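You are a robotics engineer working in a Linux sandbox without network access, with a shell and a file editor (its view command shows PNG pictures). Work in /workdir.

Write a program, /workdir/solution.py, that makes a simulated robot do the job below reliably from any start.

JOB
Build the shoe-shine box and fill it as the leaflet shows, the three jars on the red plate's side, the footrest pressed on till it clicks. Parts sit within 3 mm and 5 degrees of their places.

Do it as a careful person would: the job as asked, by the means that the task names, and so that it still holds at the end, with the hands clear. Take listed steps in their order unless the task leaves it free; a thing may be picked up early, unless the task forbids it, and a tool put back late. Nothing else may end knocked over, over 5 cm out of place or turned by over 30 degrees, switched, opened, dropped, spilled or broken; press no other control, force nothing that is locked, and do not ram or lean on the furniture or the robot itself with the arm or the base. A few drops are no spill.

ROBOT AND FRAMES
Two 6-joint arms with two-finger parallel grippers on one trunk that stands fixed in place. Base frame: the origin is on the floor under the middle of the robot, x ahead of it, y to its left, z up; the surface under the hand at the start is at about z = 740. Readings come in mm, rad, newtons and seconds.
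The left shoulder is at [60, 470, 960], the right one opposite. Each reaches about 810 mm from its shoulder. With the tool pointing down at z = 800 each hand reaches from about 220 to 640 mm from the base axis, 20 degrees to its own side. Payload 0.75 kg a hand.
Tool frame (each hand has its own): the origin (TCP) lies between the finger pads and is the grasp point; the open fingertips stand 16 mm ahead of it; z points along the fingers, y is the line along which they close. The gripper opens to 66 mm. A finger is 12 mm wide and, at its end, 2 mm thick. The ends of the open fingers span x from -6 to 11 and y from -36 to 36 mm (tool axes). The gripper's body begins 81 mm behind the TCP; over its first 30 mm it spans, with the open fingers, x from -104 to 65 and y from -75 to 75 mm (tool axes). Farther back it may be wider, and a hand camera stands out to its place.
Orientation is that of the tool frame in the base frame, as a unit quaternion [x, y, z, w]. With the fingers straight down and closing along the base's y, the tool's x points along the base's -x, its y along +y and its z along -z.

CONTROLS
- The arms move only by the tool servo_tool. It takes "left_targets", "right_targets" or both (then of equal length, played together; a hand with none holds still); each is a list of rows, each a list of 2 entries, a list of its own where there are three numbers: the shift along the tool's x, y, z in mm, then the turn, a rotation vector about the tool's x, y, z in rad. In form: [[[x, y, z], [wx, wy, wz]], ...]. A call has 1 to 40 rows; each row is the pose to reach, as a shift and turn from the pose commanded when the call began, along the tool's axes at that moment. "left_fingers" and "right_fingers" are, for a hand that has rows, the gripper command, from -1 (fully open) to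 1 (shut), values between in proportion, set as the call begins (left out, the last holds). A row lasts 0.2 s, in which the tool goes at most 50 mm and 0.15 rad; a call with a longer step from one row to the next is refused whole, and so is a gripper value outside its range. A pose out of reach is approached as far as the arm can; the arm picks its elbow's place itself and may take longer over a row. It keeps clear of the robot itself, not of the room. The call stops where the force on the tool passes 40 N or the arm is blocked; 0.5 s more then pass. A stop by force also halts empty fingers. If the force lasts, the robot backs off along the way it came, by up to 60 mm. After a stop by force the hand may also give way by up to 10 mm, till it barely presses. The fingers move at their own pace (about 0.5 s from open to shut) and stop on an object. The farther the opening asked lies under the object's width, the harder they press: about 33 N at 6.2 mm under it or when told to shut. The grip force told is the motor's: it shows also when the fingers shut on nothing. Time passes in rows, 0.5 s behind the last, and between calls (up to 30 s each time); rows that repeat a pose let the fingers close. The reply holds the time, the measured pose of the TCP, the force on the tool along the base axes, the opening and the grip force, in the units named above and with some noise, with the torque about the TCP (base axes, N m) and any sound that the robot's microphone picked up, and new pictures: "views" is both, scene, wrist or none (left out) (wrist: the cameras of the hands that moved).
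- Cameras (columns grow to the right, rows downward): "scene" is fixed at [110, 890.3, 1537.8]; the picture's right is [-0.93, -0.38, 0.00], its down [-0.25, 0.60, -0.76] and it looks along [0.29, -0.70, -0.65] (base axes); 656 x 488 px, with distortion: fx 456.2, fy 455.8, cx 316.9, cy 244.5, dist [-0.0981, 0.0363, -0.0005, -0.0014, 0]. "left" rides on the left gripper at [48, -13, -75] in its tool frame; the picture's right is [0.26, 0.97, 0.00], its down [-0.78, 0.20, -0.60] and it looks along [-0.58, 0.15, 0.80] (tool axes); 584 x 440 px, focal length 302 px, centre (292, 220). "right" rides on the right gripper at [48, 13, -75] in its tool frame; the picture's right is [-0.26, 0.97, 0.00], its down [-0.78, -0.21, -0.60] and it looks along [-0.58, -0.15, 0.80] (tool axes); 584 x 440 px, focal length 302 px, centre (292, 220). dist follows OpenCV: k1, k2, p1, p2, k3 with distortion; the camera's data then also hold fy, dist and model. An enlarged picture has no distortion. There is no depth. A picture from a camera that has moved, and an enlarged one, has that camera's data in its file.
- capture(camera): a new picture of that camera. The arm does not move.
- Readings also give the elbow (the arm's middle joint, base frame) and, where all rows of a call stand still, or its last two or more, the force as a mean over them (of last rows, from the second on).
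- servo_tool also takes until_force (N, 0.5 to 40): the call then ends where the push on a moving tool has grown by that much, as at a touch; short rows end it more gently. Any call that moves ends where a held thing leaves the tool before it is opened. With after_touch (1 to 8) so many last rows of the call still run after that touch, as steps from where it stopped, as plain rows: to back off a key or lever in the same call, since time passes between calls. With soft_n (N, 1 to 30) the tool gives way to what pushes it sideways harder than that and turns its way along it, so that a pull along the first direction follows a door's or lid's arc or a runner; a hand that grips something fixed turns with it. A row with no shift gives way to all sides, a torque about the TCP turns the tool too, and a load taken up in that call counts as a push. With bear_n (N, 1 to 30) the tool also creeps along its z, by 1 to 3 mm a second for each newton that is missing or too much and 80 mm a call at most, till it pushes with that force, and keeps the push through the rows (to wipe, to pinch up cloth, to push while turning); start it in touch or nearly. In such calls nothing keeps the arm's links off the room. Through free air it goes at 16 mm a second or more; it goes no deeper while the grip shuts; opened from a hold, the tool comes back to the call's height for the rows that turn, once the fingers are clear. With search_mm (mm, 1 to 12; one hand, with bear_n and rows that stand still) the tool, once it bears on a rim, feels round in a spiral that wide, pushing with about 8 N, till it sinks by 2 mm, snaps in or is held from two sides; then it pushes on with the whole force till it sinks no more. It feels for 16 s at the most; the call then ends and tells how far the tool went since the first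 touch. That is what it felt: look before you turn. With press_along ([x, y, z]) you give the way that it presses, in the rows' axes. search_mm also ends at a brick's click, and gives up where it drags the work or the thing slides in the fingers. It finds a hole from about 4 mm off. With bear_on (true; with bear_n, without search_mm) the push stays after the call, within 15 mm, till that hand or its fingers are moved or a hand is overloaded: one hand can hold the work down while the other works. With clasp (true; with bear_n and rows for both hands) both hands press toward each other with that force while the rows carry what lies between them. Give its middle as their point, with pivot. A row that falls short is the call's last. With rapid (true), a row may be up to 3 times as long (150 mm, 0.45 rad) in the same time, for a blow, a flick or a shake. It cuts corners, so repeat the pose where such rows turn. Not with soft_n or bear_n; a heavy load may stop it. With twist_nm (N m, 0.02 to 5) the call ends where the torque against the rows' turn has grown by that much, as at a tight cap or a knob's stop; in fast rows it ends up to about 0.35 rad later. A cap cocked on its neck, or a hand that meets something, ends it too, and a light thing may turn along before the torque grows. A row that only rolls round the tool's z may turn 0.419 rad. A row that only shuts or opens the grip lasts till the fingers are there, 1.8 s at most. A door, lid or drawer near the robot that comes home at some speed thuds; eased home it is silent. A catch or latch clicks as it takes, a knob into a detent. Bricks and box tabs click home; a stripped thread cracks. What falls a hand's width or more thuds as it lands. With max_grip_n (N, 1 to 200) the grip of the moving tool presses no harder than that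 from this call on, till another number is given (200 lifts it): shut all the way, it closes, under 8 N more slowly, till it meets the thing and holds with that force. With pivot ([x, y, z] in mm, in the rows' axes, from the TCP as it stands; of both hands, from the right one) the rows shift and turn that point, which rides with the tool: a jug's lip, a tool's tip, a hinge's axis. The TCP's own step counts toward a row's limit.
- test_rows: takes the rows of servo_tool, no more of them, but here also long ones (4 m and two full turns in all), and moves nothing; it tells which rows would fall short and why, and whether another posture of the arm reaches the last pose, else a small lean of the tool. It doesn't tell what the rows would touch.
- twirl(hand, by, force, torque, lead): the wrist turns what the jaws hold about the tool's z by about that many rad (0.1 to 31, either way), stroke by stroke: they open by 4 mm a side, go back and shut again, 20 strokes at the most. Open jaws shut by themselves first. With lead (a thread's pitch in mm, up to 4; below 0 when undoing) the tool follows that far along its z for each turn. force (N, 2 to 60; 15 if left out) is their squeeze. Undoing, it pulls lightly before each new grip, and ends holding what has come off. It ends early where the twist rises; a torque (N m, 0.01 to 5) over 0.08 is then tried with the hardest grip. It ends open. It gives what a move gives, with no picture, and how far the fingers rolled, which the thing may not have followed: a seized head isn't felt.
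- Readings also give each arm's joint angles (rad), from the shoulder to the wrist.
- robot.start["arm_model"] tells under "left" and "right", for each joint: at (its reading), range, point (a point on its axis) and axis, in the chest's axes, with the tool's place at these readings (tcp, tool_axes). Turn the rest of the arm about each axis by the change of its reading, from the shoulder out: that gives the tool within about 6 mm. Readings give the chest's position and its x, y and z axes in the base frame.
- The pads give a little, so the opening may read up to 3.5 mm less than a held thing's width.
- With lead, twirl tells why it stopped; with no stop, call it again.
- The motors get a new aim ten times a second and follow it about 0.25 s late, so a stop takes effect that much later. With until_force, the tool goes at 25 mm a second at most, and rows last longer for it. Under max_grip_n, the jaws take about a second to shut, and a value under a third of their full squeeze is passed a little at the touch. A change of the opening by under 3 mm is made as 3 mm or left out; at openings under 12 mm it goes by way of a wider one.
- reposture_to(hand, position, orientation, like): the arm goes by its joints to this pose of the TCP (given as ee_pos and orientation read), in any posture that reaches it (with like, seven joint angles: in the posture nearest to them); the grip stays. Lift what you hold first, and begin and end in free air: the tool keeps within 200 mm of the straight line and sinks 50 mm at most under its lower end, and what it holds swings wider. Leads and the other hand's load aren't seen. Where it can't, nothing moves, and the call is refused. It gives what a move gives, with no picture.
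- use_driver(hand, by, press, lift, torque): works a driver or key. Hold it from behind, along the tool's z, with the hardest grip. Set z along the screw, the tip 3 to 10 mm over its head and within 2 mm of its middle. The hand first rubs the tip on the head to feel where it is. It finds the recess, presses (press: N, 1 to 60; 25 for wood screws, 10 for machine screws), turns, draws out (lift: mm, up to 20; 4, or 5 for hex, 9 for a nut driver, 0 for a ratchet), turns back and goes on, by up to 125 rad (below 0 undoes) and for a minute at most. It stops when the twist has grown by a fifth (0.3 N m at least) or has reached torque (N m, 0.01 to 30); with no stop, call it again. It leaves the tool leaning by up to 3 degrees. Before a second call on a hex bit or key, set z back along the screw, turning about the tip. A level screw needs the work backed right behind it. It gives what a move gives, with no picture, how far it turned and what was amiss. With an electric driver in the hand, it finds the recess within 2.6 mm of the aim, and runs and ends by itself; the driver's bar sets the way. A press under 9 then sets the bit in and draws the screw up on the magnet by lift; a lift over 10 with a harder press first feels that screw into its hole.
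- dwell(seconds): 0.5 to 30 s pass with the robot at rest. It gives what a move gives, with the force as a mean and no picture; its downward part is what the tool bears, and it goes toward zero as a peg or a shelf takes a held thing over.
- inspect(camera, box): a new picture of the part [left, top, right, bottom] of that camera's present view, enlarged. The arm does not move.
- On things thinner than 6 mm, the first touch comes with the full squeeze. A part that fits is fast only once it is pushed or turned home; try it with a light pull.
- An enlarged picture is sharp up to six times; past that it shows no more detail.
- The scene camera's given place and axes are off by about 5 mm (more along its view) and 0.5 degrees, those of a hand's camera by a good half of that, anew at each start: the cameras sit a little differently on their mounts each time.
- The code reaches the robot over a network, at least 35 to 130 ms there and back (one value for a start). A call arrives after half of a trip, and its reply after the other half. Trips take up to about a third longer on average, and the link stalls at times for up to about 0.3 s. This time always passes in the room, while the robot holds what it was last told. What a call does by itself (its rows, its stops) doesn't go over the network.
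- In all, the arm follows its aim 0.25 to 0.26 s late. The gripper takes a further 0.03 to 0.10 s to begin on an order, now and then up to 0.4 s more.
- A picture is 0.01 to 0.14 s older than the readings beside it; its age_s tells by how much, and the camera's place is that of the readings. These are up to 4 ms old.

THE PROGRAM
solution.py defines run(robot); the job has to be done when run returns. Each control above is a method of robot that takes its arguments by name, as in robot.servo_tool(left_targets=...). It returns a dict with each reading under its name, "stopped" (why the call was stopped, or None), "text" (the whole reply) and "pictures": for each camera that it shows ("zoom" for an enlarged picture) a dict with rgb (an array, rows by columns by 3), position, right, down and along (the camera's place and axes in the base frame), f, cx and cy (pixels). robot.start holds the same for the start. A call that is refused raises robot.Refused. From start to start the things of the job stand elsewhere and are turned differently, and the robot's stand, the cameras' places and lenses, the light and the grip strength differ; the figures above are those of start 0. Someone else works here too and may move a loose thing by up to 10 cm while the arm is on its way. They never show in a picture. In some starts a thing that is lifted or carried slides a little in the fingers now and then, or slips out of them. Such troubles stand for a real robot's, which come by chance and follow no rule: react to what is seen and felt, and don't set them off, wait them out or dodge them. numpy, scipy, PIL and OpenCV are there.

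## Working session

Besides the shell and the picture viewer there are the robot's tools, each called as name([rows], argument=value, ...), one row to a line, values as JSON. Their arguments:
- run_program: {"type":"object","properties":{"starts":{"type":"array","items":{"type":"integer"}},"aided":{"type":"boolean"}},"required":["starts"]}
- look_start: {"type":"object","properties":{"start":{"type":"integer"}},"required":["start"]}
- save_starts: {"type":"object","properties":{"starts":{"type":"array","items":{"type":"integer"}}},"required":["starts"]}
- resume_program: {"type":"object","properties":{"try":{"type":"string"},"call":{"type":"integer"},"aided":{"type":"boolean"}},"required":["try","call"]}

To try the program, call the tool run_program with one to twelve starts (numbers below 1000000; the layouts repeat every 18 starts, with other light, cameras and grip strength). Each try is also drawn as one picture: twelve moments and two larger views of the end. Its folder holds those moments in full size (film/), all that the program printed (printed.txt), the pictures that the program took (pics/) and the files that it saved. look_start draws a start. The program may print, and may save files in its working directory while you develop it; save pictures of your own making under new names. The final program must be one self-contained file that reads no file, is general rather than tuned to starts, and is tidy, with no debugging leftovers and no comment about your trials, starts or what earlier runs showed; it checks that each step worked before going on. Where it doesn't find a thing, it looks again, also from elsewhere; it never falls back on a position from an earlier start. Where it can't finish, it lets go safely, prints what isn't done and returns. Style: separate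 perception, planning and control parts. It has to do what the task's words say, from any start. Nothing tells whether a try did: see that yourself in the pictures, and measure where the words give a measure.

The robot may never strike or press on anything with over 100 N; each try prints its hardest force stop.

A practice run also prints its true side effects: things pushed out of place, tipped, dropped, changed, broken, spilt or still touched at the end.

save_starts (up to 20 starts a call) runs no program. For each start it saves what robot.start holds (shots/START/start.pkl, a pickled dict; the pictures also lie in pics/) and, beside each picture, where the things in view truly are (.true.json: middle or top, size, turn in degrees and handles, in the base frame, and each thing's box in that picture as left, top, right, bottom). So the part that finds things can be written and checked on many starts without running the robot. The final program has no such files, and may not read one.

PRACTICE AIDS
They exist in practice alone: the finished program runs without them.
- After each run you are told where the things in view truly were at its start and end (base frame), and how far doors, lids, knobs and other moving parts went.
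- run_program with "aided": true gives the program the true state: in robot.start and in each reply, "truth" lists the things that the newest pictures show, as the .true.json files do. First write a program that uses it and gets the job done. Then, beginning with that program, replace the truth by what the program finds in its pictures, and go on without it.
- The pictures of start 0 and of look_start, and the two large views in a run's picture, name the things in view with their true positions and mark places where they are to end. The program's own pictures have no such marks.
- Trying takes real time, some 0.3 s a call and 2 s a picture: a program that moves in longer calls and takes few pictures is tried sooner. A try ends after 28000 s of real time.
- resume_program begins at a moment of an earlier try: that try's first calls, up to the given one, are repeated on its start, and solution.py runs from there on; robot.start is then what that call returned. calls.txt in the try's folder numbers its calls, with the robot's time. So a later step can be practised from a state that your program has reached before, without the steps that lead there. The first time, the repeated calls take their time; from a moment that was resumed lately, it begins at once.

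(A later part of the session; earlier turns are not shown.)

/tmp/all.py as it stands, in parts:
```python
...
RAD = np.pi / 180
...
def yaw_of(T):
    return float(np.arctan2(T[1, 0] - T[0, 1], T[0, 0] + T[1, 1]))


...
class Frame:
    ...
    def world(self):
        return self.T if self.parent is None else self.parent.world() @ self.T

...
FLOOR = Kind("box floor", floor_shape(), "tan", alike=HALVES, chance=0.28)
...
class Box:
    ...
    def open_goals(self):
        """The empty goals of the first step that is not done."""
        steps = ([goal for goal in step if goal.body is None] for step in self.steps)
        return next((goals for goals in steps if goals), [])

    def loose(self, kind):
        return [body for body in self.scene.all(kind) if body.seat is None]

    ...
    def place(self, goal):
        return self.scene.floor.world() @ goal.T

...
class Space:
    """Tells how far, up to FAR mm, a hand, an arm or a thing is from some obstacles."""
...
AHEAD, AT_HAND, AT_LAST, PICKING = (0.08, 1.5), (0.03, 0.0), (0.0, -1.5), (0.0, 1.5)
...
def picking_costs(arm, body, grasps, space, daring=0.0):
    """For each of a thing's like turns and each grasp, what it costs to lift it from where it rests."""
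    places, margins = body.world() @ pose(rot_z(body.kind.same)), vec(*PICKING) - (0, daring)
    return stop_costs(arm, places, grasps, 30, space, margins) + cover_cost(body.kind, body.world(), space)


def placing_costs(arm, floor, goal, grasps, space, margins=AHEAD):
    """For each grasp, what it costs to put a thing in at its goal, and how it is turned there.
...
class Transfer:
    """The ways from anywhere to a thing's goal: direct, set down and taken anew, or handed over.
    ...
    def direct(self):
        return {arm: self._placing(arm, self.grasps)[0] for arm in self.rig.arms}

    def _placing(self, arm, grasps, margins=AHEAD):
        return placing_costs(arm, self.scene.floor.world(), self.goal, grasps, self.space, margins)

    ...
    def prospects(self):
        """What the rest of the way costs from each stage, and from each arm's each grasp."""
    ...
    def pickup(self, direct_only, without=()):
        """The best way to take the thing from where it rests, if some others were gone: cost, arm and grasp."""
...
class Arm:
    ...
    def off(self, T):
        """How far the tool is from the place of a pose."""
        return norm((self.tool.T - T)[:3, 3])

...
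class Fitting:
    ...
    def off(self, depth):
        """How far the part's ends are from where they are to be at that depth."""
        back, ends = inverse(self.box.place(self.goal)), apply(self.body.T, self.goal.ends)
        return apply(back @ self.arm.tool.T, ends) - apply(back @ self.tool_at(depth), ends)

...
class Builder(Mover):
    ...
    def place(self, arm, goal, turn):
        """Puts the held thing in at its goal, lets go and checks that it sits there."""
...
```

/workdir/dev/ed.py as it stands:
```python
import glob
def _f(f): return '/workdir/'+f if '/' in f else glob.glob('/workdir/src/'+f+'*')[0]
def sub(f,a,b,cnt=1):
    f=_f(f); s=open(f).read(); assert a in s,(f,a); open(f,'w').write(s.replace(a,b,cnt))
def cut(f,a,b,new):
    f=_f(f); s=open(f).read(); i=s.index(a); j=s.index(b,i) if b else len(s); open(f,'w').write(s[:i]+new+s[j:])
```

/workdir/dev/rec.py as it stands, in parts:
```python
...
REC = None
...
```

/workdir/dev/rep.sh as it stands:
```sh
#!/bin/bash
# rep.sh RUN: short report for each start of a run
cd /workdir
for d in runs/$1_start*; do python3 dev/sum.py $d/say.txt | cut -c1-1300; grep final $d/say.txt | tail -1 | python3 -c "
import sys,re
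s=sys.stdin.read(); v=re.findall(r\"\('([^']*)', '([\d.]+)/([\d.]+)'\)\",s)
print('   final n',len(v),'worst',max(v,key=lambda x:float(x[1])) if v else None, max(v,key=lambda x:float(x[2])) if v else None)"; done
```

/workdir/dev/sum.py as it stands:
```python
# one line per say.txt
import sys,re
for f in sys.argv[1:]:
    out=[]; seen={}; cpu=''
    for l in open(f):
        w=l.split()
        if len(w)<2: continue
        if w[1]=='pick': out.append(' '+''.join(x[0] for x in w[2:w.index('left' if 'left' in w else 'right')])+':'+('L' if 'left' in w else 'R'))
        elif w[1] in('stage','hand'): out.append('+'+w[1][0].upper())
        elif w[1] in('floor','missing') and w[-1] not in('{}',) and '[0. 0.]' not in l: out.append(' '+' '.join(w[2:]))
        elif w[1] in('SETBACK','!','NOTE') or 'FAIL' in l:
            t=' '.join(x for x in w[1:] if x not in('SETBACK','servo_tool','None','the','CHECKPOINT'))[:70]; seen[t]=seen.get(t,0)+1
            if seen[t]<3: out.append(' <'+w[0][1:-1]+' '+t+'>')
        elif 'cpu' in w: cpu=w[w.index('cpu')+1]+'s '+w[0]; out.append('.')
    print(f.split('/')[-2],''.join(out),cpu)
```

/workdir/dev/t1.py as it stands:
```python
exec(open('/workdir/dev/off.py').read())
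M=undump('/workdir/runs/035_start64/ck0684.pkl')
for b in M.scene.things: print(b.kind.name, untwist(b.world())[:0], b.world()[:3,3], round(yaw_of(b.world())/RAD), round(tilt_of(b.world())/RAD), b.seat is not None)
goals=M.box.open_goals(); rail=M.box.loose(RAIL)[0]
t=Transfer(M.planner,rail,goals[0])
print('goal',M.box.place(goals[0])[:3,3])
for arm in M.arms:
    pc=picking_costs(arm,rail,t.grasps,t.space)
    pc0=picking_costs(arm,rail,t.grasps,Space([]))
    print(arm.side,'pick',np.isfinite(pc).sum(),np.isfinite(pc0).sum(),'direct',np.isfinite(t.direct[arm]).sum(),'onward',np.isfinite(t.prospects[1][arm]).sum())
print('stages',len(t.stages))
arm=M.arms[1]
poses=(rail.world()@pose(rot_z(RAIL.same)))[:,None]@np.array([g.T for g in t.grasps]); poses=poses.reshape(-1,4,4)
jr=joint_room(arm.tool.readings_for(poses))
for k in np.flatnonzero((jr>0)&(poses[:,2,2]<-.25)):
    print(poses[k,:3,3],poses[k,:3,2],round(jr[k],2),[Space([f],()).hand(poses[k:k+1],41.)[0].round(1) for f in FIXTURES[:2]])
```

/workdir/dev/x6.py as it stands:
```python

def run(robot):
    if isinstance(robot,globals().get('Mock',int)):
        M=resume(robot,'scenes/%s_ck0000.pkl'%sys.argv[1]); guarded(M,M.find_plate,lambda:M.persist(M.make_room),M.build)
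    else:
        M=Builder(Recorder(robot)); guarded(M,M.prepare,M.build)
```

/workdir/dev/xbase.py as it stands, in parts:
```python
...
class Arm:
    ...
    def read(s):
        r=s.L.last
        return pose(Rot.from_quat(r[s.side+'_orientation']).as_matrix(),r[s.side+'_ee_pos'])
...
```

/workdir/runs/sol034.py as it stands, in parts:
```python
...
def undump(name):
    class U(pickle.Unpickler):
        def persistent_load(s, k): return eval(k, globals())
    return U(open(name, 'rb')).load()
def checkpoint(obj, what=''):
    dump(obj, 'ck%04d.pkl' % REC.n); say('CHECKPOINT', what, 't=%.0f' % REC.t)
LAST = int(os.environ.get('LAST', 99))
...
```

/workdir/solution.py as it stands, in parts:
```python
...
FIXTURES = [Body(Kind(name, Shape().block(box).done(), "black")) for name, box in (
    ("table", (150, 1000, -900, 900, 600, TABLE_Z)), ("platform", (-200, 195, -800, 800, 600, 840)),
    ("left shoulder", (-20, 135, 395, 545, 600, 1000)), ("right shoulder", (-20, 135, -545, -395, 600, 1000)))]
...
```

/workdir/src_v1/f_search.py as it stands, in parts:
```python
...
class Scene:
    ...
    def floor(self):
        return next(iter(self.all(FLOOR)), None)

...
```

View /workdir/dev/v/a.png

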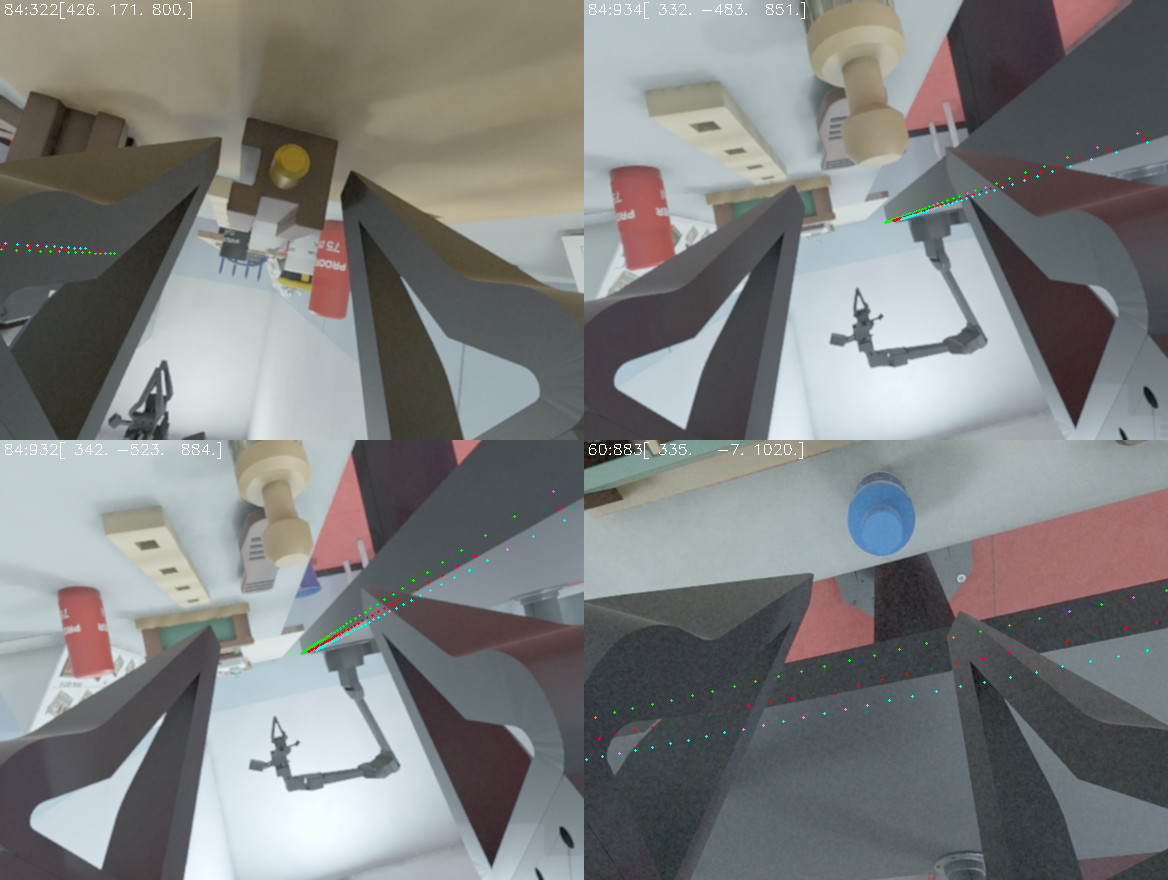

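```bash
cd /workdir; python3 - <<'E'
exec(open('/workdir/dev/ed.py').read())
sub('h_','(-200, 195, -800, 800, 600, 840)','(-200, 179, -800, 800, 600, 837)')
E
python3 dev/t1.py | grep "pick\|stages"; cat > dev/strip.py <<'E'
# solution.py = src without the debug lines
import glob,re
text=''.join(open(f).read() for f in sorted(glob.glob('/workdir/src/*.py')))
text=''.join(l for l in text.splitlines(True) if not re.match(r'\s*(say|dump|checkpoint|progress)\(',l))
open('/workdir/dev/clean.py','w').write(text)
print(len(text.splitlines()),'lines;',sum(len(l)>120 for l in text.splitlines()),'long;',re.findall(r'\b(?:say|REC|dump|checkpoint|progress)\b',text))
E
python3 dev/strip.py; dev/build.sh dev/rec.py dev/x5.py dev/x6.py; cp solution.py runs/sol036.py
```

```text
left pick 46 46 direct 0 onward 54
right pick 103 104 direct 49 onward 77
stages 4
3143 lines; 12 long; []
```

run_program(starts=[72,73,75,76,77,81,82,83,85,86,88,120])

```text
start 72: the program ran to its end; ended at 2039 s after 997 calls; force stops 0; side effects: none; picture: runs/036_start72/film.png
truly, at the start (base frame, mm): box floor middle [455.0, 80.0, 750.0], turned -90.0 degrees; long green panel middle [453.0, 513.0, 769.0], turned -1.0 degrees; short green panel middle [452.0, 433.0, 769.0], turned -1.0 degrees; slotted divider middle [451.0, 353.0, 769.0], turned -1.0 degrees; brown rail middle [289.0, 216.0, 746.0], turned 172.0 degrees; long green panel middle [453.0, 473.0, 769.0], turned -1.0 degrees; short green panel middle [452.0, 393.0, 769.0], turned -1.0 degrees; slotted divider middle [451.0, 313.0, 769.0], turned -1.0 degrees; brown rail middle [282.0, -2.0, 746.0], turned -5.0 degrees; handle board middle [453.0, 553.0, 813.0], turned -1.0 degrees; corner post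 middle [591.0, 57.0, 775.0], turned 10.0 degrees; corner post middle [570.0, -273.0, 775.0], turned 147.0 degrees; corner post middle [470.0, -202.0, 775.0], turned 153.0 degrees; corner post middle [450.0, -128.0, 775.0], turned -76.0 degrees; black cream jar middle [704.0, -304.0, 771.0], turned 19.0 degrees; brown cream jar middle [667.0, -149.0, 771.0], turned 7.0 degrees
truly, at the end (base frame, mm): box floor middle [455.0, 81.0, 750.0], turned -90.0 degrees; long green panel middle [378.0, 80.0, 783.0], turned -90.0 degrees; short green panel middle [456.0, -45.0, 783.0], turned 0.0 degrees; slotted divider middle [456.0, 40.0, 783.0], turned -180.0 degrees; brown rail middle [456.0, 205.0, 812.0], turned -90.0 degrees; long green panel middle [534.0, 80.0, 783.0], turned 90.0 degrees; short green panel middle [455.0, 206.0, 783.0], turned -180.0 degrees; slotted divider middle [456.0, 120.0, 783.0], turned -180.0 degrees; brown rail middle [457.0, -45.0, 812.0], turned -90.0 degrees; handle board middle [456.0, 80.0, 828.0], turned 90.0 degrees; corner post middle [378.0, 205.0, 783.0], turned -90.0 degrees; corner post middle [535.0, -44.0, 783.0], turned 91.0 degrees; corner post middle [379.0, -45.0, 783.0], turned 0.0 degrees; corner post middle [534.0, 206.0, 783.0], turned -180.0 degrees; black cream jar middle [416.0, 161.0, 791.0], turned 110.0 degrees; brown cream jar middle [417.0, 82.0, 791.0], turned -8.0 degrees
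Stopped: there is no way to take the brush
Not done: brush, footrest, the footrest's click.

start 73: the program ran to its end; ended at 2144 s after 1206 calls; force stops 0; side effects: none; picture: runs/036_start73/film.png
truly, at the start (base frame, mm): box floor middle [505.0, 80.0, 750.0], turned -90.0 degrees; long green panel middle [512.0, 484.0, 769.0], turned 5.0 degrees; short green panel middle [519.0, 405.0, 769.0], turned 5.0 degrees; slotted divider middle [526.0, 325.0, 769.0], turned 5.0 degrees; brown rail middle [349.0, 306.0, 746.0], turned -167.0 degrees; long green panel middle [515.0, 445.0, 769.0], turned 5.0 degrees; short green panel middle [522.0, 365.0, 769.0], turned 5.0 degrees; slotted divider middle [529.0, 285.0, 769.0], turned 5.0 degrees; brown rail middle [349.0, -68.0, 746.0], turned -12.0 degrees; handle board middle [509.0, 524.0, 813.0], turned 5.0 degrees; corner post middle [606.0, -107.0, 775.0], turned -23.0 degrees; corner post middle [522.0, -116.0, 775.0], turned -98.0 degrees; corner post middle [445.0, -270.0, 780.0], turned -90.0 degrees; corner post middle [659.0, -426.0, 775.0], turned -122.0 degrees; black cream jar middle [551.0, -428.0, 771.0], turned -22.0 degrees; brown cream jar middle [667.0, -200.0, 771.0], turned 93.0 degrees
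truly, at the end (base frame, mm): box floor middle [505.0, 80.0, 750.0], turned -90.0 degrees; long green panel middle [584.0, 81.0, 783.0], turned 90.0 degrees; short green panel middle [505.0, 206.0, 783.0], turned -180.0 degrees; slotted divider middle [505.0, 41.0, 783.0], turned 0.0 degrees; brown rail middle [505.0, -45.0, 812.0], turned -90.0 degrees; long green panel middle [426.0, 80.0, 783.0], turned -90.0 degrees; short green panel middle [505.0, -45.0, 783.0], turned 0.0 degrees; slotted divider middle [505.0, 121.0, 783.0], turned 0.0 degrees; brown rail middle [505.0, 205.0, 812.0], turned 90.0 degrees; handle board middle [505.0, 81.0, 827.0], turned -90.0 degrees; corner post middle [583.0, -45.0, 783.0], turned 90.0 degrees; corner post middle [427.0, 205.0, 783.0], turned -90.0 degrees; corner post middle [427.0, -45.0, 783.0], turned 0.0 degrees; corner post middle [583.0, 205.0, 783.0], turned 180.0 degrees; black cream jar middle [467.0, 161.0, 791.0], turned 8.0 degrees; brown cream jar middle [467.0, 81.0, 791.0], turned 63.0 degrees
The box is built and filled.

start 75: the program ran to its end; ended at 1918 s after 1017 calls; force stops 0; side effects: none; picture: runs/036_start75/film.png
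truly, at the start (base frame, mm): box floor middle [459.0, 93.0, 750.0], turned -93.0 degrees; long green panel middle [534.0, 482.0, 769.0], turned -5.0 degrees; short green panel middle [526.0, 403.0, 769.0], turned -5.0 degrees; slotted divider middle [519.0, 323.0, 769.0], turned -5.0 degrees; brown rail middle [291.0, 248.0, 746.0], turned 7.0 degrees; long green panel middle [530.0, 443.0, 769.0], turned -5.0 degrees; short green panel middle [523.0, 363.0, 769.0], turned -5.0 degrees; slotted divider middle [516.0, 283.0, 769.0], turned -5.0 degrees; brown rail middle [279.0, -32.0, 746.0], turned -3.0 degrees; handle board middle [537.0, 522.0, 813.0], turned -5.0 degrees; corner post middle [528.0, -214.0, 775.0], turned 62.0 degrees; corner post middle [732.0, -292.0, 775.0], turned -57.0 degrees; corner post middle [396.0, -400.0, 775.0], turned -3.0 degrees; corner post middle [664.0, -217.0, 775.0], turned -39.0 degrees; black cream jar middle [482.0, -393.0, 771.0], turned 9.0 degrees; brown cream jar middle [530.0, -135.0, 771.0], turned 136.0 degrees
truly, at the end (base frame, mm): box floor middle [459.0, 94.0, 750.0], turned -93.0 degrees; long green panel middle [538.0, 89.0, 783.0], turned 87.0 degrees; short green panel middle [454.0, -32.0, 783.0], turned -3.0 degrees; slotted divider middle [462.0, 133.0, 783.0], turned 177.0 degrees; brown rail middle [467.0, 218.0, 812.0], turned -93.0 degrees; long green panel middle [382.0, 98.0, 783.0], turned -93.0 degrees; short green panel middle [467.0, 219.0, 783.0], turned 177.0 degrees; slotted divider middle [458.0, 53.0, 783.0], turned -3.0 degrees; brown rail middle [454.0, -31.0, 812.0], turned -93.0 degrees; handle board middle [460.0, 93.0, 827.0], turned -93.0 degrees; corner post middle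 [544.0, 215.0, 783.0], turned 177.0 degrees; corner post middle [376.0, -27.0, 783.0], turned -3.0 degrees; corner post middle [389.0, 222.0, 783.0], turned -93.0 degrees; black cream jar middle [426.0, 175.0, 791.0], turned 125.0 degrees; brown cream jar middle [421.0, 94.0, 791.0], turned 177.0 degrees; white cream jar middle [417.0, 15.0, 791.0], turned -129.0 degrees
The box is built and filled.

start 76: the program ran to its end; ended at 1969 s after 1048 calls; force stops 0; side effects: none; picture: runs/036_start76/film.png
truly, at the start (base frame, mm): box floor middle [494.0, -16.0, 750.0], turned -80.0 degrees; long green panel middle [533.0, 394.0, 769.0], turned -11.0 degrees; short green panel middle [519.0, 315.0, 769.0], turned -11.0 degrees; slotted divider middle [504.0, 237.0, 769.0], turned -11.0 degrees; brown rail middle [316.0, 98.0, 746.0], turned 16.0 degrees; long green panel middle [526.0, 355.0, 769.0], turned -11.0 degrees; short green panel middle [511.0, 276.0, 769.0], turned -11.0 degrees; slotted divider middle [497.0, 197.0, 769.0], turned -11.0 degrees; brown rail middle [323.0, -128.0, 746.0], turned 6.0 degrees; handle board middle [541.0, 433.0, 813.0], turned -11.0 degrees; corner post middle [487.0, -337.0, 775.0], turned 109.0 degrees; corner post middle [409.0, -490.0, 775.0], turned 145.0 degrees; corner post middle [455.0, -261.0, 775.0], turned -2.0 degrees; corner post middle [635.0, -515.0, 775.0], turned -22.0 degrees; black cream jar middle [512.0, -399.0, 771.0], turned -89.0 degrees; brown cream jar middle [516.0, -261.0, 771.0], turned 107.0 degrees
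truly, at the end (base frame, mm): box floor middle [470.0, -2.0, 750.0], turned -79.0 degrees; long green panel middle [547.0, 14.0, 783.0], turned 101.0 degrees; short green panel middle [494.0, -124.0, 783.0], turned 11.0 degrees; slotted divider middle [463.0, 39.0, 783.0], turned 11.0 degrees; brown rail middle [447.0, 121.0, 812.0], turned -79.0 degrees; long green panel middle [393.0, -16.0, 783.0], turned -79.0 degrees; short green panel middle [447.0, 122.0, 783.0], turned -169.0 degrees; slotted divider middle [478.0, -40.0, 783.0], turned -169.0 degrees; brown rail middle [494.0, -124.0, 812.0], turned 101.0 degrees; handle board middle [470.0, 0.0, 827.0], turned -79.0 degrees; corner post middle [417.0, -139.0, 783.0], turned 11.0 degrees; corner post middle [370.0, 107.0, 783.0], turned -79.0 degrees; corner post middle [523.0, 136.0, 783.0], turned -169.0 degrees; black cream jar middle [417.0, 70.0, 791.0], turned 42.0 degrees; brown cream jar middle [432.0, -8.0, 791.0], turned -123.0 degrees; white cream jar middle [446.0, -86.0, 791.0], turned 49.0 degrees
The box is built and filled.

start 77: the program ran to its end; ended at 1909 s after 1023 calls; force stops 0; side effects: none; picture: runs/036_start77/film.png
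truly, at the start (base frame, mm): box floor middle [476.0, 136.0, 750.0], turned -88.0 degrees; long green panel middle [487.0, 530.0, 769.0], turned 0.0 degrees; short green panel middle [487.0, 450.0, 769.0], turned 0.0 degrees; slotted divider middle [487.0, 370.0, 769.0], turned 0.0 degrees; brown rail middle [308.0, 358.0, 746.0], turned -19.0 degrees; long green panel middle [487.0, 490.0, 769.0], turned 0.0 degrees; short green panel middle [487.0, 410.0, 769.0], turned 0.0 degrees; slotted divider middle [487.0, 330.0, 769.0], turned 0.0 degrees; brown rail middle [321.0, 97.0, 746.0], turned 9.0 degrees; handle board middle [486.0, 570.0, 813.0], turned 0.0 degrees; corner post middle [571.0, -307.0, 775.0], turned 168.0 degrees; corner post middle [451.0, -234.0, 775.0], turned -87.0 degrees; corner post middle [455.0, -66.0, 775.0], turned -47.0 degrees; corner post middle [590.0, -379.0, 775.0], turned -58.0 degrees; black cream jar middle [770.0, -304.0, 771.0], turned -119.0 degrees; brown cream jar middle [639.0, -145.0, 771.0], turned 168.0 degrees
truly, at the end (base frame, mm): box floor middle [476.0, 136.0, 750.0], turned -88.0 degrees; long green panel middle [554.0, 140.0, 783.0], turned 92.0 degrees; short green panel middle [471.0, 261.0, 783.0], turned -177.0 degrees; slotted divider middle [478.0, 96.0, 783.0], turned -177.0 degrees; brown rail middle [482.0, 12.0, 812.0], turned -88.0 degrees; long green panel middle [398.0, 133.0, 783.0], turned -88.0 degrees; short green panel middle [482.0, 11.0, 783.0], turned 3.0 degrees; slotted divider middle [475.0, 176.0, 783.0], turned -177.0 degrees; brown rail middle [471.0, 261.0, 812.0], turned 93.0 degrees; handle board middle [477.0, 136.0, 827.0], turned -87.0 degrees; corner post middle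 [560.0, 15.0, 783.0], turned 92.0 degrees; corner post middle [549.0, 265.0, 783.0], turned -178.0 degrees; corner post middle [393.0, 258.0, 783.0], turned -88.0 degrees; corner post middle [404.0, 8.0, 783.0], turned 2.0 degrees; black cream jar middle [434.0, 215.0, 791.0], turned 138.0 degrees; brown cream jar middle [438.0, 135.0, 791.0], turned 165.0 degrees
The box is built and filled.

start 81: the program ran to its end; ended at 2004 s after 1062 calls; force stops 0; side effects: none; picture: runs/036_start81/film.png
truly, at the start (base frame, mm): box floor middle [457.0, 85.0, 750.0], turned -95.0 degrees; long green panel middle [444.0, 502.0, 769.0], turned 11.0 degrees; short green panel middle [460.0, 424.0, 769.0], turned 11.0 degrees; slotted divider middle [476.0, 345.0, 769.0], turned 11.0 degrees; brown rail middle [305.0, 263.0, 746.0], turned -2.0 degrees; long green panel middle [452.0, 463.0, 769.0], turned 11.0 degrees; short green panel middle [468.0, 385.0, 769.0], turned 11.0 degrees; slotted divider middle [484.0, 306.0, 769.0], turned 11.0 degrees; brown rail middle [301.0, 0.0, 746.0], turned -7.0 degrees; handle board middle [436.0, 542.0, 813.0], turned 11.0 degrees; corner post middle [660.0, -281.0, 775.0], turned 124.0 degrees; corner post middle [549.0, -221.0, 775.0], turned -11.0 degrees; corner post middle [574.0, -329.0, 775.0], turned -15.0 degrees; corner post middle [473.0, -339.0, 775.0], turned 177.0 degrees; black cream jar middle [365.0, -396.0, 771.0], turned 106.0 degrees; brown cream jar middle [470.0, -165.0, 771.0], turned 155.0 degrees
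truly, at the end (base frame, mm): box floor middle [458.0, 85.0, 750.0], turned -95.0 degrees; long green panel middle [381.0, 92.0, 783.0], turned -95.0 degrees; short green panel middle [469.0, 210.0, 783.0], turned 175.0 degrees; slotted divider middle [455.0, 45.0, 783.0], turned -5.0 degrees; brown rail middle [470.0, 209.0, 812.0], turned -95.0 degrees; long green panel middle [537.0, 78.0, 783.0], turned 85.0 degrees; short green panel middle [448.0, -40.0, 783.0], turned -5.0 degrees; slotted divider middle [462.0, 124.0, 783.0], turned 175.0 degrees; brown rail middle [447.0, -39.0, 812.0], turned -95.0 degrees; handle board middle [458.0, 84.0, 827.0], turned 85.0 degrees; corner post middle [370.0, -33.0, 783.0], turned -5.0 degrees; corner post middle [525.0, -47.0, 783.0], turned 85.0 degrees; corner post middle [392.0, 217.0, 783.0], turned -95.0 degrees; black cream jar middle [426.0, 169.0, 791.0], turned -170.0 degrees; brown cream jar middle [421.0, 88.0, 791.0], turned 63.0 degrees; white cream jar middle [413.0, 9.0, 791.0], turned -132.0 degrees
The box is built and filled.

start 82: the program ran to its end; ended at 1976 s after 1032 calls; force stops 0; side effects: none; picture: runs/036_start82/film.png
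truly, at the start (base frame, mm): box floor middle [501.0, -3.0, 750.0], turned -88.0 degrees; long green panel middle [435.0, 389.0, 769.0], turned -6.0 degrees; short green panel middle [427.0, 309.0, 769.0], turned -6.0 degrees; slotted divider middle [418.0, 230.0, 769.0], turned -6.0 degrees; brown rail middle [289.0, 135.0, 746.0], turned -169.0 degrees; long green panel middle [431.0, 349.0, 769.0], turned -6.0 degrees; short green panel middle [422.0, 269.0, 769.0], turned -6.0 degrees; slotted divider middle [414.0, 190.0, 769.0], turned -6.0 degrees; brown rail middle [274.0, -95.0, 746.0], turned -1.0 degrees; handle board middle [439.0, 429.0, 813.0], turned -6.0 degrees; corner post middle [732.0, -473.0, 775.0], turned 27.0 degrees; corner post middle [505.0, -206.0, 775.0], turned 84.0 degrees; corner post middle [350.0, -27.0, 775.0], turned 160.0 degrees; corner post middle [337.0, -139.0, 775.0], turned 103.0 degrees; black cream jar middle [553.0, -505.0, 771.0], turned 50.0 degrees; brown cream jar middle [517.0, -422.0, 771.0], turned 73.0 degrees
truly, at the end (base frame, mm): box floor middle [501.0, -4.0, 750.0], turned -88.0 degrees; long green panel middle [580.0, 0.0, 783.0], turned 92.0 degrees; short green panel middle [497.0, 122.0, 783.0], turned -178.0 degrees; slotted divider middle [502.0, -44.0, 783.0], turned 2.0 degrees; brown rail middle [497.0, 121.0, 812.0], turned 92.0 degrees; long green panel middle [423.0, -7.0, 783.0], turned -88.0 degrees; short green panel middle [506.0, -129.0, 783.0], turned 2.0 degrees; slotted divider middle [499.0, 36.0, 783.0], turned -178.0 degrees; brown rail middle [506.0, -128.0, 812.0], turned 92.0 degrees; handle board middle [501.0, -4.0, 828.0], turned 92.0 degrees; corner post middle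 [419.0, 118.0, 783.0], turned -88.0 degrees; corner post middle [584.0, -126.0, 783.0], turned 92.0 degrees; corner post middle [428.0, -131.0, 783.0], turned 2.0 degrees; corner post middle [574.0, 125.0, 783.0], turned -178.0 degrees; black cream jar middle [459.0, 74.0, 791.0], turned 8.0 degrees; brown cream jar middle [461.0, -5.0, 791.0], turned 164.0 degrees
Stopped: there is no way to take the brush
Not done: brush, footrest, the footrest's click.

start 83: the program ran to its end; ended at 2042 s after 1053 calls; force stops 0; side effects: none; picture: runs/036_start83/film.png
truly, at the start (base frame, mm): box floor middle [498.0, 134.0, 750.0], turned -90.0 degrees; long green panel middle [485.0, 556.0, 769.0], turned -9.0 degrees; short green panel middle [473.0, 477.0, 769.0], turned -9.0 degrees; slotted divider middle [461.0, 398.0, 769.0], turned -9.0 degrees; brown rail middle [332.0, 267.0, 746.0], turned -6.0 degrees; long green panel middle [479.0, 517.0, 769.0], turned -9.0 degrees; short green panel middle [467.0, 437.0, 769.0], turned -9.0 degrees; slotted divider middle [455.0, 358.0, 769.0], turned -9.0 degrees; brown rail middle [336.0, 34.0, 746.0], turned -162.0 degrees; handle board middle [491.0, 596.0, 813.0], turned -9.0 degrees; corner post middle [761.0, -191.0, 775.0], turned -99.0 degrees; corner post middle [580.0, -222.0, 775.0], turned -59.0 degrees; corner post middle [599.0, -155.0, 775.0], turned 115.0 degrees; corner post middle [440.0, -250.0, 780.0], turned -91.0 degrees; black cream jar middle [607.0, -377.0, 771.0], turned 67.0 degrees; brown cream jar middle [569.0, -299.0, 771.0], turned -17.0 degrees
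truly, at the end (base frame, mm): box floor middle [498.0, 134.0, 750.0], turned -90.0 degrees; long green panel middle [577.0, 134.0, 783.0], turned 90.0 degrees; short green panel middle [498.0, 259.0, 783.0], turned -180.0 degrees; slotted divider middle [498.0, 93.0, 783.0], turned -180.0 degrees; brown rail middle [498.0, 8.0, 812.0], turned -90.0 degrees; long green panel middle [420.0, 133.0, 783.0], turned -90.0 degrees; short green panel middle [498.0, 8.0, 783.0], turned 0.0 degrees; slotted divider middle [498.0, 173.0, 783.0], turned -180.0 degrees; brown rail middle [498.0, 258.0, 812.0], turned -90.0 degrees; handle board middle [498.0, 133.0, 827.0], turned -90.0 degrees; corner post middle [576.0, 259.0, 783.0], turned -180.0 degrees; corner post middle [420.0, 258.0, 783.0], turned -90.0 degrees; corner post middle [577.0, 8.0, 783.0], turned 90.0 degrees; black cream jar middle [459.0, 214.0, 791.0], turned 64.0 degrees; white cream jar middle [460.0, 53.0, 791.0], turned -18.0 degrees; blue cleaner bottle middle [537.0, 213.0, 811.0], turned 113.0 degrees
The box is built and filled.

start 85: the program ran to its end; ended at 1711 s after 870 calls; force stops 0; side effects: none; picture: runs/036_start85/film.png
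truly, at the start (base frame, mm): box floor middle [455.0, 30.0, 750.0], turned -90.0 degrees; long green panel middle [449.0, 447.0, 769.0], turned -1.0 degrees; short green panel middle [448.0, 367.0, 769.0], turned -1.0 degrees; slotted divider middle [447.0, 287.0, 769.0], turned -1.0 degrees; brown rail middle [300.0, 201.0, 746.0], turned -16.0 degrees; long green panel middle [448.0, 407.0, 769.0], turned -1.0 degrees; short green panel middle [447.0, 327.0, 769.0], turned -1.0 degrees; slotted divider middle [447.0, 247.0, 769.0], turned -1.0 degrees; brown rail middle [297.0, -15.0, 746.0], turned 6.0 degrees; handle board middle [449.0, 487.0, 813.0], turned -1.0 degrees; corner post middle [451.0, -154.0, 754.0], turned 126.0 degrees; corner post middle [716.0, -309.0, 775.0], turned -90.0 degrees; corner post middle [582.0, -372.0, 775.0], turned -122.0 degrees; corner post middle [571.0, -474.0, 775.0], turned 66.0 degrees; black cream jar middle [484.0, -434.0, 771.0], turned 85.0 degrees; brown cream jar middle [568.0, -222.0, 771.0], turned -73.0 degrees
truly, at the end (base frame, mm): box floor middle [455.0, 30.0, 750.0], turned -90.0 degrees; long green panel middle [534.0, 30.0, 783.0], turned 90.0 degrees; short green panel middle [456.0, -95.0, 783.0], turned 0.0 degrees; slotted divider middle [456.0, -10.0, 783.0], turned -180.0 degrees; brown rail middle [457.0, 154.0, 812.0], turned -90.0 degrees; long green panel middle [378.0, 30.0, 783.0], turned -90.0 degrees; short green panel middle [457.0, 155.0, 783.0], turned -180.0 degrees; slotted divider middle [456.0, 70.0, 783.0], turned 0.0 degrees; brown rail middle [339.0, 6.0, 746.0], turned -180.0 degrees; handle board middle [456.0, 30.0, 828.0], turned -90.0 degrees; corner post middle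 [534.0, 155.0, 783.0], turned -180.0 degrees; corner post middle [378.0, 155.0, 783.0], turned -90.0 degrees; corner post middle [377.0, -95.0, 783.0], turned 0.0 degrees; corner post middle [534.0, -95.0, 783.0], turned 90.0 degrees; black cream jar middle [484.0, -434.0, 771.0], turned 85.0 degrees; white cream jar middle [486.0, -191.0, 771.0], turned -50.0 degrees
Stopped: there is no way to take the rail
Not done: rail, brown jar, black jar, white jar, brush, bottle, can, footrest, the footrest's click.

start 86: the program ran to its end; ended at 2634 s after 1384 calls; force stops 0; side effects: none; picture: runs/036_start86/film.png
truly, at the start (base frame, mm): box floor middle [500.0, 12.0, 750.0], turned -84.0 degrees; long green panel middle [488.0, 421.0, 769.0], turned 0.0 degrees; short green panel middle [488.0, 341.0, 769.0], turned 0.0 degrees; slotted divider middle [488.0, 261.0, 769.0], turned 0.0 degrees; brown rail middle [329.0, 205.0, 746.0], turned 0.0 degrees; long green panel middle [488.0, 381.0, 769.0], turned 0.0 degrees; short green panel middle [488.0, 301.0, 769.0], turned 0.0 degrees; slotted divider middle [488.0, 221.0, 769.0], turned 0.0 degrees; brown rail middle [329.0, -69.0, 746.0], turned -1.0 degrees; handle board middle [488.0, 461.0, 813.0], turned 0.0 degrees; corner post middle [535.0, -331.0, 775.0], turned -66.0 degrees; corner post middle [650.0, -260.0, 775.0], turned 157.0 degrees; corner post middle [668.0, -348.0, 775.0], turned -74.0 degrees; corner post middle [383.0, -182.0, 775.0], turned 144.0 degrees; black cream jar middle [545.0, -479.0, 771.0], turned 157.0 degrees; brown cream jar middle [705.0, -171.0, 771.0], turned -173.0 degrees
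truly, at the end (base frame, mm): box floor middle [478.0, 25.0, 750.0], turned -83.0 degrees; long green panel middle [557.0, 35.0, 783.0], turned 97.0 degrees; short green panel middle [495.0, -99.0, 783.0], turned 7.0 degrees; slotted divider middle [484.0, -14.0, 783.0], turned 7.0 degrees; brown rail middle [464.0, 149.0, 812.0], turned 97.0 degrees; long green panel middle [401.0, 16.0, 783.0], turned -83.0 degrees; short green panel middle [464.0, 150.0, 783.0], turned -173.0 degrees; slotted divider middle [475.0, 65.0, 783.0], turned 7.0 degrees; brown rail middle [494.0, -99.0, 812.0], turned -83.0 degrees; handle board middle [479.0, 25.0, 827.0], turned -83.0 degrees; corner post middle [572.0, -89.0, 783.0], turned 97.0 degrees; corner post middle [541.0, 159.0, 783.0], turned -173.0 degrees; corner post middle [417.0, -109.0, 783.0], turned 7.0 degrees; black cream jar middle [428.0, 98.0, 791.0], turned 123.0 degrees; brown cream jar middle [440.0, 20.0, 791.0], turned 180.0 degrees; white cream jar middle [451.0, -59.0, 791.0], turned -152.0 degrees
The box is built and filled.

start 88: the program ran to its end; ended at 2098 s after 1175 calls; force stops 0; side effects: none; picture: runs/036_start88/film.png
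truly, at the start (base frame, mm): box floor middle [509.0, 70.0, 750.0], turned -93.0 degrees; long green panel middle [459.0, 484.0, 769.0], turned 0.0 degrees; short green panel middle [459.0, 404.0, 769.0], turned 0.0 degrees; slotted divider middle [459.0, 324.0, 769.0], turned 0.0 degrees; brown rail middle [292.0, 322.0, 746.0], turned -12.0 degrees; long green panel middle [459.0, 444.0, 769.0], turned 0.0 degrees; short green panel middle [459.0, 364.0, 769.0], turned 0.0 degrees; slotted divider middle [459.0, 284.0, 769.0], turned 0.0 degrees; brown rail middle [304.0, 110.0, 746.0], turned 18.0 degrees; handle board middle [459.0, 524.0, 813.0], turned 0.0 degrees; corner post middle [477.0, -163.0, 775.0], turned -164.0 degrees; corner post middle [486.0, -317.0, 754.0], turned -74.0 degrees; corner post middle [306.0, -29.0, 775.0], turned -10.0 degrees; corner post middle [501.0, -235.0, 775.0], turned 58.0 degrees; black cream jar middle [690.0, -137.0, 771.0], turned 23.0 degrees; brown cream jar middle [582.0, -216.0, 771.0], turned 89.0 degrees
truly, at the end (base frame, mm): box floor middle [478.0, 90.0, 750.0], turned -93.0 degrees; long green panel middle [557.0, 85.0, 783.0], turned 87.0 degrees; short green panel middle [472.0, -35.0, 783.0], turned -3.0 degrees; slotted divider middle [481.0, 129.0, 783.0], turned 177.0 degrees; brown rail middle [472.0, -35.0, 812.0], turned -93.0 degrees; long green panel middle [401.0, 94.0, 783.0], turned -93.0 degrees; short green panel middle [486.0, 215.0, 783.0], turned 177.0 degrees; slotted divider middle [477.0, 50.0, 783.0], turned -3.0 degrees; brown rail middle [486.0, 214.0, 812.0], turned -93.0 degrees; handle board middle [479.0, 89.0, 827.0], turned 87.0 degrees; corner post middle [394.0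, -31.0, 783.0], turned -4.0 degrees; corner post middle [564.0, 210.0, 783.0], turned 177.0 degrees; corner post middle [408.0, 219.0, 783.0], turned -93.0 degrees; corner post middle [550.0, -39.0, 783.0], turned 87.0 degrees; black cream jar middle [444.0, 172.0, 791.0], turned -100.0 degrees; brown cream jar middle [440.0, 91.0, 791.0], turned 145.0 degrees
The box is built and filled.

start 120: the program ran to its end; ended at 2015 s after 1038 calls; force stops 0; side effects: none; picture: runs/036_start120/film.png
truly, at the start (base frame, mm): box floor middle [484.0, 142.0, 750.0], turned 81.0 degrees; long green panel middle [438.0, 560.0, 769.0], turned 5.0 degrees; short green panel middle [445.0, 480.0, 769.0], turned 5.0 degrees; slotted divider middle [452.0, 401.0, 769.0], turned 5.0 degrees; brown rail middle [278.0, 281.0, 746.0], turned 2.0 degrees; long green panel middle [442.0, 520.0, 769.0], turned 5.0 degrees; short green panel middle [449.0, 440.0, 769.0], turned 5.0 degrees; slotted divider middle [456.0, 361.0, 769.0], turned 5.0 degrees; brown rail middle [272.0, 48.0, 746.0], turned -1.0 degrees; handle board middle [434.0, 600.0, 813.0], turned 5.0 degrees; corner post middle [488.0, -88.0, 754.0], turned 64.0 degrees; corner post middle [682.0, -104.0, 775.0], turned -47.0 degrees; corner post middle [534.0, -68.0, 775.0], turned 144.0 degrees; corner post middle [531.0, -331.0, 775.0], turned 99.0 degrees; black cream jar middle [413.0, -357.0, 771.0], turned 54.0 degrees; brown cream jar middle [597.0, -217.0, 771.0], turned 178.0 degrees
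truly, at the end (base frame, mm): box floor middle [485.0, 142.0, 750.0], turned 81.0 degrees; long green panel middle [407.0, 154.0, 783.0], turned -99.0 degrees; short green panel middle [503.0, 265.0, 783.0], turned 171.0 degrees; slotted divider middle [478.0, 102.0, 783.0], turned 171.0 degrees; brown rail middle [466.0, 18.0, 812.0], turned -99.0 degrees; long green panel middle [562.0, 130.0, 783.0], turned 81.0 degrees; short green panel middle [465.0, 18.0, 783.0], turned -9.0 degrees; slotted divider middle [490.0, 181.0, 783.0], turned -9.0 degrees; brown rail middle [504.0, 265.0, 812.0], turned -98.0 degrees; handle board middle [484.0, 142.0, 827.0], turned -99.0 degrees; corner post middle [543.0, 6.0, 783.0], turned 81.0 degrees; corner post middle [580.0, 254.0, 783.0], turned 173.0 degrees; corner post middle [426.0, 277.0, 783.0], turned -99.0 degrees; corner post middle [388.0, 30.0, 783.0], turned -9.0 degrees; black cream jar middle [511.0, 57.0, 791.0], turned 1.0 degrees; brown cream jar middle [524.0, 136.0, 791.0], turned 125.0 degrees
The box is built and filled.
```

```bash
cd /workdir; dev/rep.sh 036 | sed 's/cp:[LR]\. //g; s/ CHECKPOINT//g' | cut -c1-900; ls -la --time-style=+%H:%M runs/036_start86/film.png
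```

```text
036_start120  cp:R <149 corner post is turned otherwise>+S cp:L <170 corner post is turned otherwise> cp:R+S lp:L. lp:L+S lp:L. sp:L. sp:L. d:L. d:L. hb:L. r:L. r:L. bj:R+S bj:L. bj:R. wj:R+S wj:L. b:R. b:R. c:R+S c:L. f:R+S f:L. <1017 ! {'heard': 'snap'}> 414s [1008]
   final n 20 worst ('corne', '1.3', '1.0') ('corne', '0.8', '1.8')
036_start72  cp:R+S lp:L. lp:L+S lp:L. sp:L. sp:L+S sp:R. d:L. d:L. hb:L. r:R. r:L. bj:R. bj:R <686 ! stopped in row 6 (right hand): held thing left tool; commanded pose > <687 black jar is not where it was> bj:R+H. wj:R. b:R+S <790 ! stopped in row 5 (right hand): held thing left tool; commanded pose > <791 brush is not where it was> b:R+S b:L. c:R. <894 there is no way to take brush> <894 there is no way to take brush> <996 FAIL Setback('there is no way to take brush') t=2012> 351s [894]
   final n 0 worst None None
036_start73  cp:R+S cp:R+S cp:R+S lp:L <355 long panel does not go in>. lp:L+S lp:L+S lp:L. sp:L. sp:L+S sp:R. d:L <656 divider does not sit right> d:L. d:L. hb:L. r:L. r:L. bj:R. bj:R+S bj:L. wj:R. b:R+S b:L. b:L. c:R.. f:R <1125 footrest is not where it was> f:R. <1185 ! {'heard': 'snap'}> 352s [1175]
   final n 20 worst ('brush', '2.7', '0.0') ('corne', '0.8', '3.0')
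036_start75  cp:R+S cp:R+S lp:L. lp:L+S lp:L. sp:L. sp:L. d:L. d:L. hb:L. r:L. r:R. bj:R. bj:R+S bj:L. wj:R. b:R+S b:L. b:R+S b:L. c:R. f:R. <997 ! {'heard': 'snap'}> 338s [987]
   final n 20 worst ('can', '1.4', '0.1') ('corne', '0.7', '0.9')
036_start76  move [-21.65 12.5 ] 1 cp:R+S lp:L. lp:L+S lp:L. sp:L. sp:L+S sp:R. d:L. d:L+S d:R. hb:L. r:L. r:R. bj:R. bj:R. wj:R. b:R+S b:L. b:R+S b:L. c:R. f:R. <1027 ! {'heard': 'snap'}> <1029 ! {'left hand out of reach, approached as far as arm can': 'row 1 (row> 360s [1018]
   final n 20 worst ('white', '1.4', '0.0') ('corne', '0.4', '0.8')
036_start77  cp:R+S lp:L. lp:L+S lp:L. sp:L. sp:L. d:L. d:L. hb:L. r:L. r:L. bj:R <666 ! stopped in row 9 (right hand): held thing left tool; commanded pose > <667 brown jar is not where it was> bj:R <692 brown jar is not where it was> bj:R. bj:R+S bj:L. wj:R. b:R+S b:L. b:L. c:R. f:L. <1003 ! {'heard': 'snap'}> 339s [992]
   final n 20 worst ('corne', '1.1', '0.7') ('corne', '0.1', '1.1')
036_start81  cp:R+S cp:R+S lp:L. lp:L+S lp:L. sp:L. sp:L. d:L. d:L. hb:L. r:L. r:R. bj:R <688 brown jar is not where it was> bj:R. bj:R+S bj:L. wj:R. b:R+S b:L. b:R+S b:L. c:R. f:R. <1041 ! {'heard': 'snap'}> 348s [1031]
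   final n 20 worst ('long ', '1.0', '0.3') ('corne', '0.9', '1.7')
036_start82  cp:R+S lp:L <230 ! stopped in row 9 (left hand): held thing left tool; commanded pose i> <231 long panel is not where it was> lp:L. lp:L+S lp:R+S lp:L. sp:L. sp:L+S sp:R. d:L. d:L+S d:R. hb:L. r:L. r:R. bj:R. bj:R. wj:R. b:R+S b:L. c:R. <927 there is no way to take brush> <927 there is no way to take brush> <1031 FAIL Setback('there is no way to take brush') t=1947> 304s [927]
   final n 0 worst None None
036_start83  cp:R+S cp:R <216 corner post is not where it was> cp:R+S lp:L. lp:L+S lp:L. sp:L. sp:L. d:L. d:L. hb:L. r:L. r:L. bj:R. bj:R+S bj:L. wj:R. b:R+S b:L. b:R+S b:L. c:R. f:R+S f:L. <1032 ! {'heard': 'snap'}> 353s [1023]
   final n 20 worst ('can', '1.6', '0.1') ('corne', '0.6', '0.9')
036_start85  cp:R+S cp:R+S lp:L <270 ! stopped in row 9 (left hand): held thing left tool; commanded pose i> <271 long panel is not where it was> lp:L. lp:L+S lp:L+S lp:L+S lp:L. sp:L. sp:L+S sp:R. d:L. d:L. hb:L. r:L <715 ! stopped in row 6 (left hand): held thing left tool; commanded pose i> <716 rail is not where it was> r:L. <767 there is no way to take rail> <767 there is no way to take rail> <869 FAIL Setback('there is no way to take rail') t=1699> 280s [767]
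   final n 0 worst None None
036_start86  move [-21.65 12.5 ] 1 <85 ! {'left hand out of reach, approached as far as arm can': 'row 10 (ro> <85 ! refused reposture_to it found no way there; nothing moved> <86 ! {'left hand out of reach, approached as far as arm can': 'row 1 (row> <86 ! refused reposture_to it found no way there; nothing moved> <87 ! {'left hand out of reach, approached as far as arm can': 'row 1 (row> <94 fingertips do not go into floor's hole> move [-21.65 12.5 ] 0 <97 ! {'left hand out of reach, approached as far as arm can': 'row 3 (row> <98 ! {'left hand out of reach, approached as far as arm can': 'row 2 (row> <98 left arm finds no way> move [-21.65 12.5 ] 0 <100 left arm finds no way> move [-21.65 12.5 ] 0 cp:R+S cp:R+S lp:L. lp:L+S lp:L <499 long panel cannot be brought over its place>. sp:L. sp:L+S sp:R. d:L. d:L <791 divider does not sit right> d:R. hb:L. r:R. r:L. bj:R. wj:R. <1012 NOTE as
   final n 20 worst ('rail', '5.8', '1.1') ('corne', '0.8', '1.9')
036_start88  move [-34.64 20. ] 1 cp:R <305 corner post is turned otherwise> cp:R+S cp:L <344 corner post is turned otherwise>+S lp:L. lp:L+S lp:L. sp:L. sp:L. d:L. d:L. hb:L. r:L. r:L. bj:R. bj:R+S bj:L. wj:R. b:R+S b:L. c:R. b:R+S b:L. f:R. <1154 ! {'heard': 'snap'}> 468s [1143]
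   final n 20 worst ('black', '1.2', '0.0') ('corne', '0.6', '1.6')
-rw-r--r-- 1 agent agent 1245008 00:00 runs/036_start86/film.png
```

```bash
cd /workdir; cat > dev/t1.py <<'E'
exec(open('/workdir/dev/off.py').read())
for s in sys.argv[1:]:
    M=undump(sorted(glob.glob(f'/workdir/runs/{s}/ck*.pkl'))[-1])
    print('==',s,'floor',M.scene.floor.world()[:3,3],round(yaw_of(M.scene.floor.world())/RAD))
    for b in M.scene.things:
        if b.seat is None and b.kind is not FLOOR: print(' ',b.kind.name, b.world()[:3,3], 'x',b.world()[:3,0],'z',b.world()[:3,2])
    goals=M.box.open_goals()
    for body in M.box.loose(goals[0].kind):
        t=Transfer(M.planner,body,goals[0])
        print('goal',M.box.place(goals[0])[:3,3])
        for arm in M.arms:
            pc=picking_costs(arm,body,t.grasps,t.space)
            pc0=picking_costs(arm,body,t.grasps,Space([]))
            d0=placing_costs(arm,M.scene.floor.world(),goals[0],t.grasps,Space([]))[0]
            d1=t._placing(arm,t.grasps,AT_HAND)[0]
            print(arm.side,'pick',np.isfinite(pc).sum(),'free',np.isfinite(pc0).sum(),'direct',np.isfinite(t.direct[arm]).sum(),'athand',np.isfinite(d1).sum(),'free',np.isfinite(d0).sum(),'onward',np.isfinite(t.prospects[1][arm]).sum())
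        print('stages',len(t.stages), t.pickup(False)[0])
E
python3 dev/t1.py 036_start72 036_start82 036_start85; for s in 72 82 85; do ls runs/036_start$s/film | tail -3; done
```

```text
== 036_start72 floor [455.75  83.08 760.12] -89
  leaflet [662.77 265.39 740.93] x [ 0.99 -0.14 -0.  ] z [0.   0.01 1.  ]
  post holder [ 397.69 -237.93  741.3 ] x [-0.01  1.   -0.  ] z [0. 0. 1.]
  footrest [ 302.17 -259.95  740.33] x [-0.1 -1.   0. ] z [0. 0. 1.]
  brush [736.14 -96.09 767.6 ] x [ 0.33 -0.93  0.15] z [ 0.93  0.3  -0.19]
goal [494.74  83.58 760.15]
left pick 0 free 0 direct 58 athand 62 free 124 onward 110
right pick 0 free 0 direct 0 athand 0 free 74 onward 114
stages 2 inf
== 036_start82 floor [496.78  -6.33 759.97] -88
  leaflet [666.08  94.65 740.77] x [ 1.   -0.07 -0.  ] z [0.   0.01 1.  ]
  post holder [ 390.58 -343.    740.72] x [ 0.  1. -0.] z [0. 0. 1.]
  footrest [ 307.56 -395.89  739.74] x [-0.17 -0.98  0.  ] z [-0.  0.  1.]
  brush [ 661.78 -343.03  739.96] x [1. 0. 0.] z [-0. -0.  1.]
goal [535.75  -4.82 760.1 ]
left pick 0 free 0 direct 0 athand 0 free 92 onward 0
right pick 906 free 912 direct 0 athand 0 free 92 onward 0
stages 1 inf
== 036_start85 floor [454.25  29.55 760.28] -90
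  leaflet [636.18 175.31 740.65] x [ 1.    0.03 -0.  ] z [0.   0.01 1.  ]
  post holder [ 389.99 -297.54  741.26] x [-0.05  1.   -0.  ] z [0. 0. 1.]
  footrest [ 311.39 -285.68  740.16] x [ 0.03 -1.    0.  ] z [0. 0. 1.]
  bottle [ 414.   -468.02  740.42] x [ 1.  0. -0.] z [ 0. -0.  1.]
  can [ 611.73 -101.98  739.03] x [ 1. -0.  0.] z [-0. -0.  1.]
  brush [ 595.19 -310.49  740.32] x [1. 0. 0.] z [-0. -0.  1.]
  brown jar [ 566.86 -221.7   740.01] x [ 1. -0.  0.] z [-0. -0.  1.]
  black jar [ 483.19 -434.53  740.19] x [ 1. -0.  0.] z [-0.  0.  1.]
  white jar [ 485.1  -191.02  740.29] x [1. 0. 0.] z [-0.  0.  1.]
  rail [337.61   5.49 740.08] x [-0.  1.  0.] z [-0.03 -0.    1.  ]
goal [454.11 -95.39 806.44]
left pick 0 free 54 direct 0 athand 0 free 0 onward 53
right pick 0 free 49 direct 51 athand 62 free 98 onward 78
stages 2 inf
09_1448s.png
10_1815s.png
11_2039s.png
09_1445s.png
10_1693s.png
11_1976s.png
09_1248s.png
10_1460s.png
11_1711s.png
```

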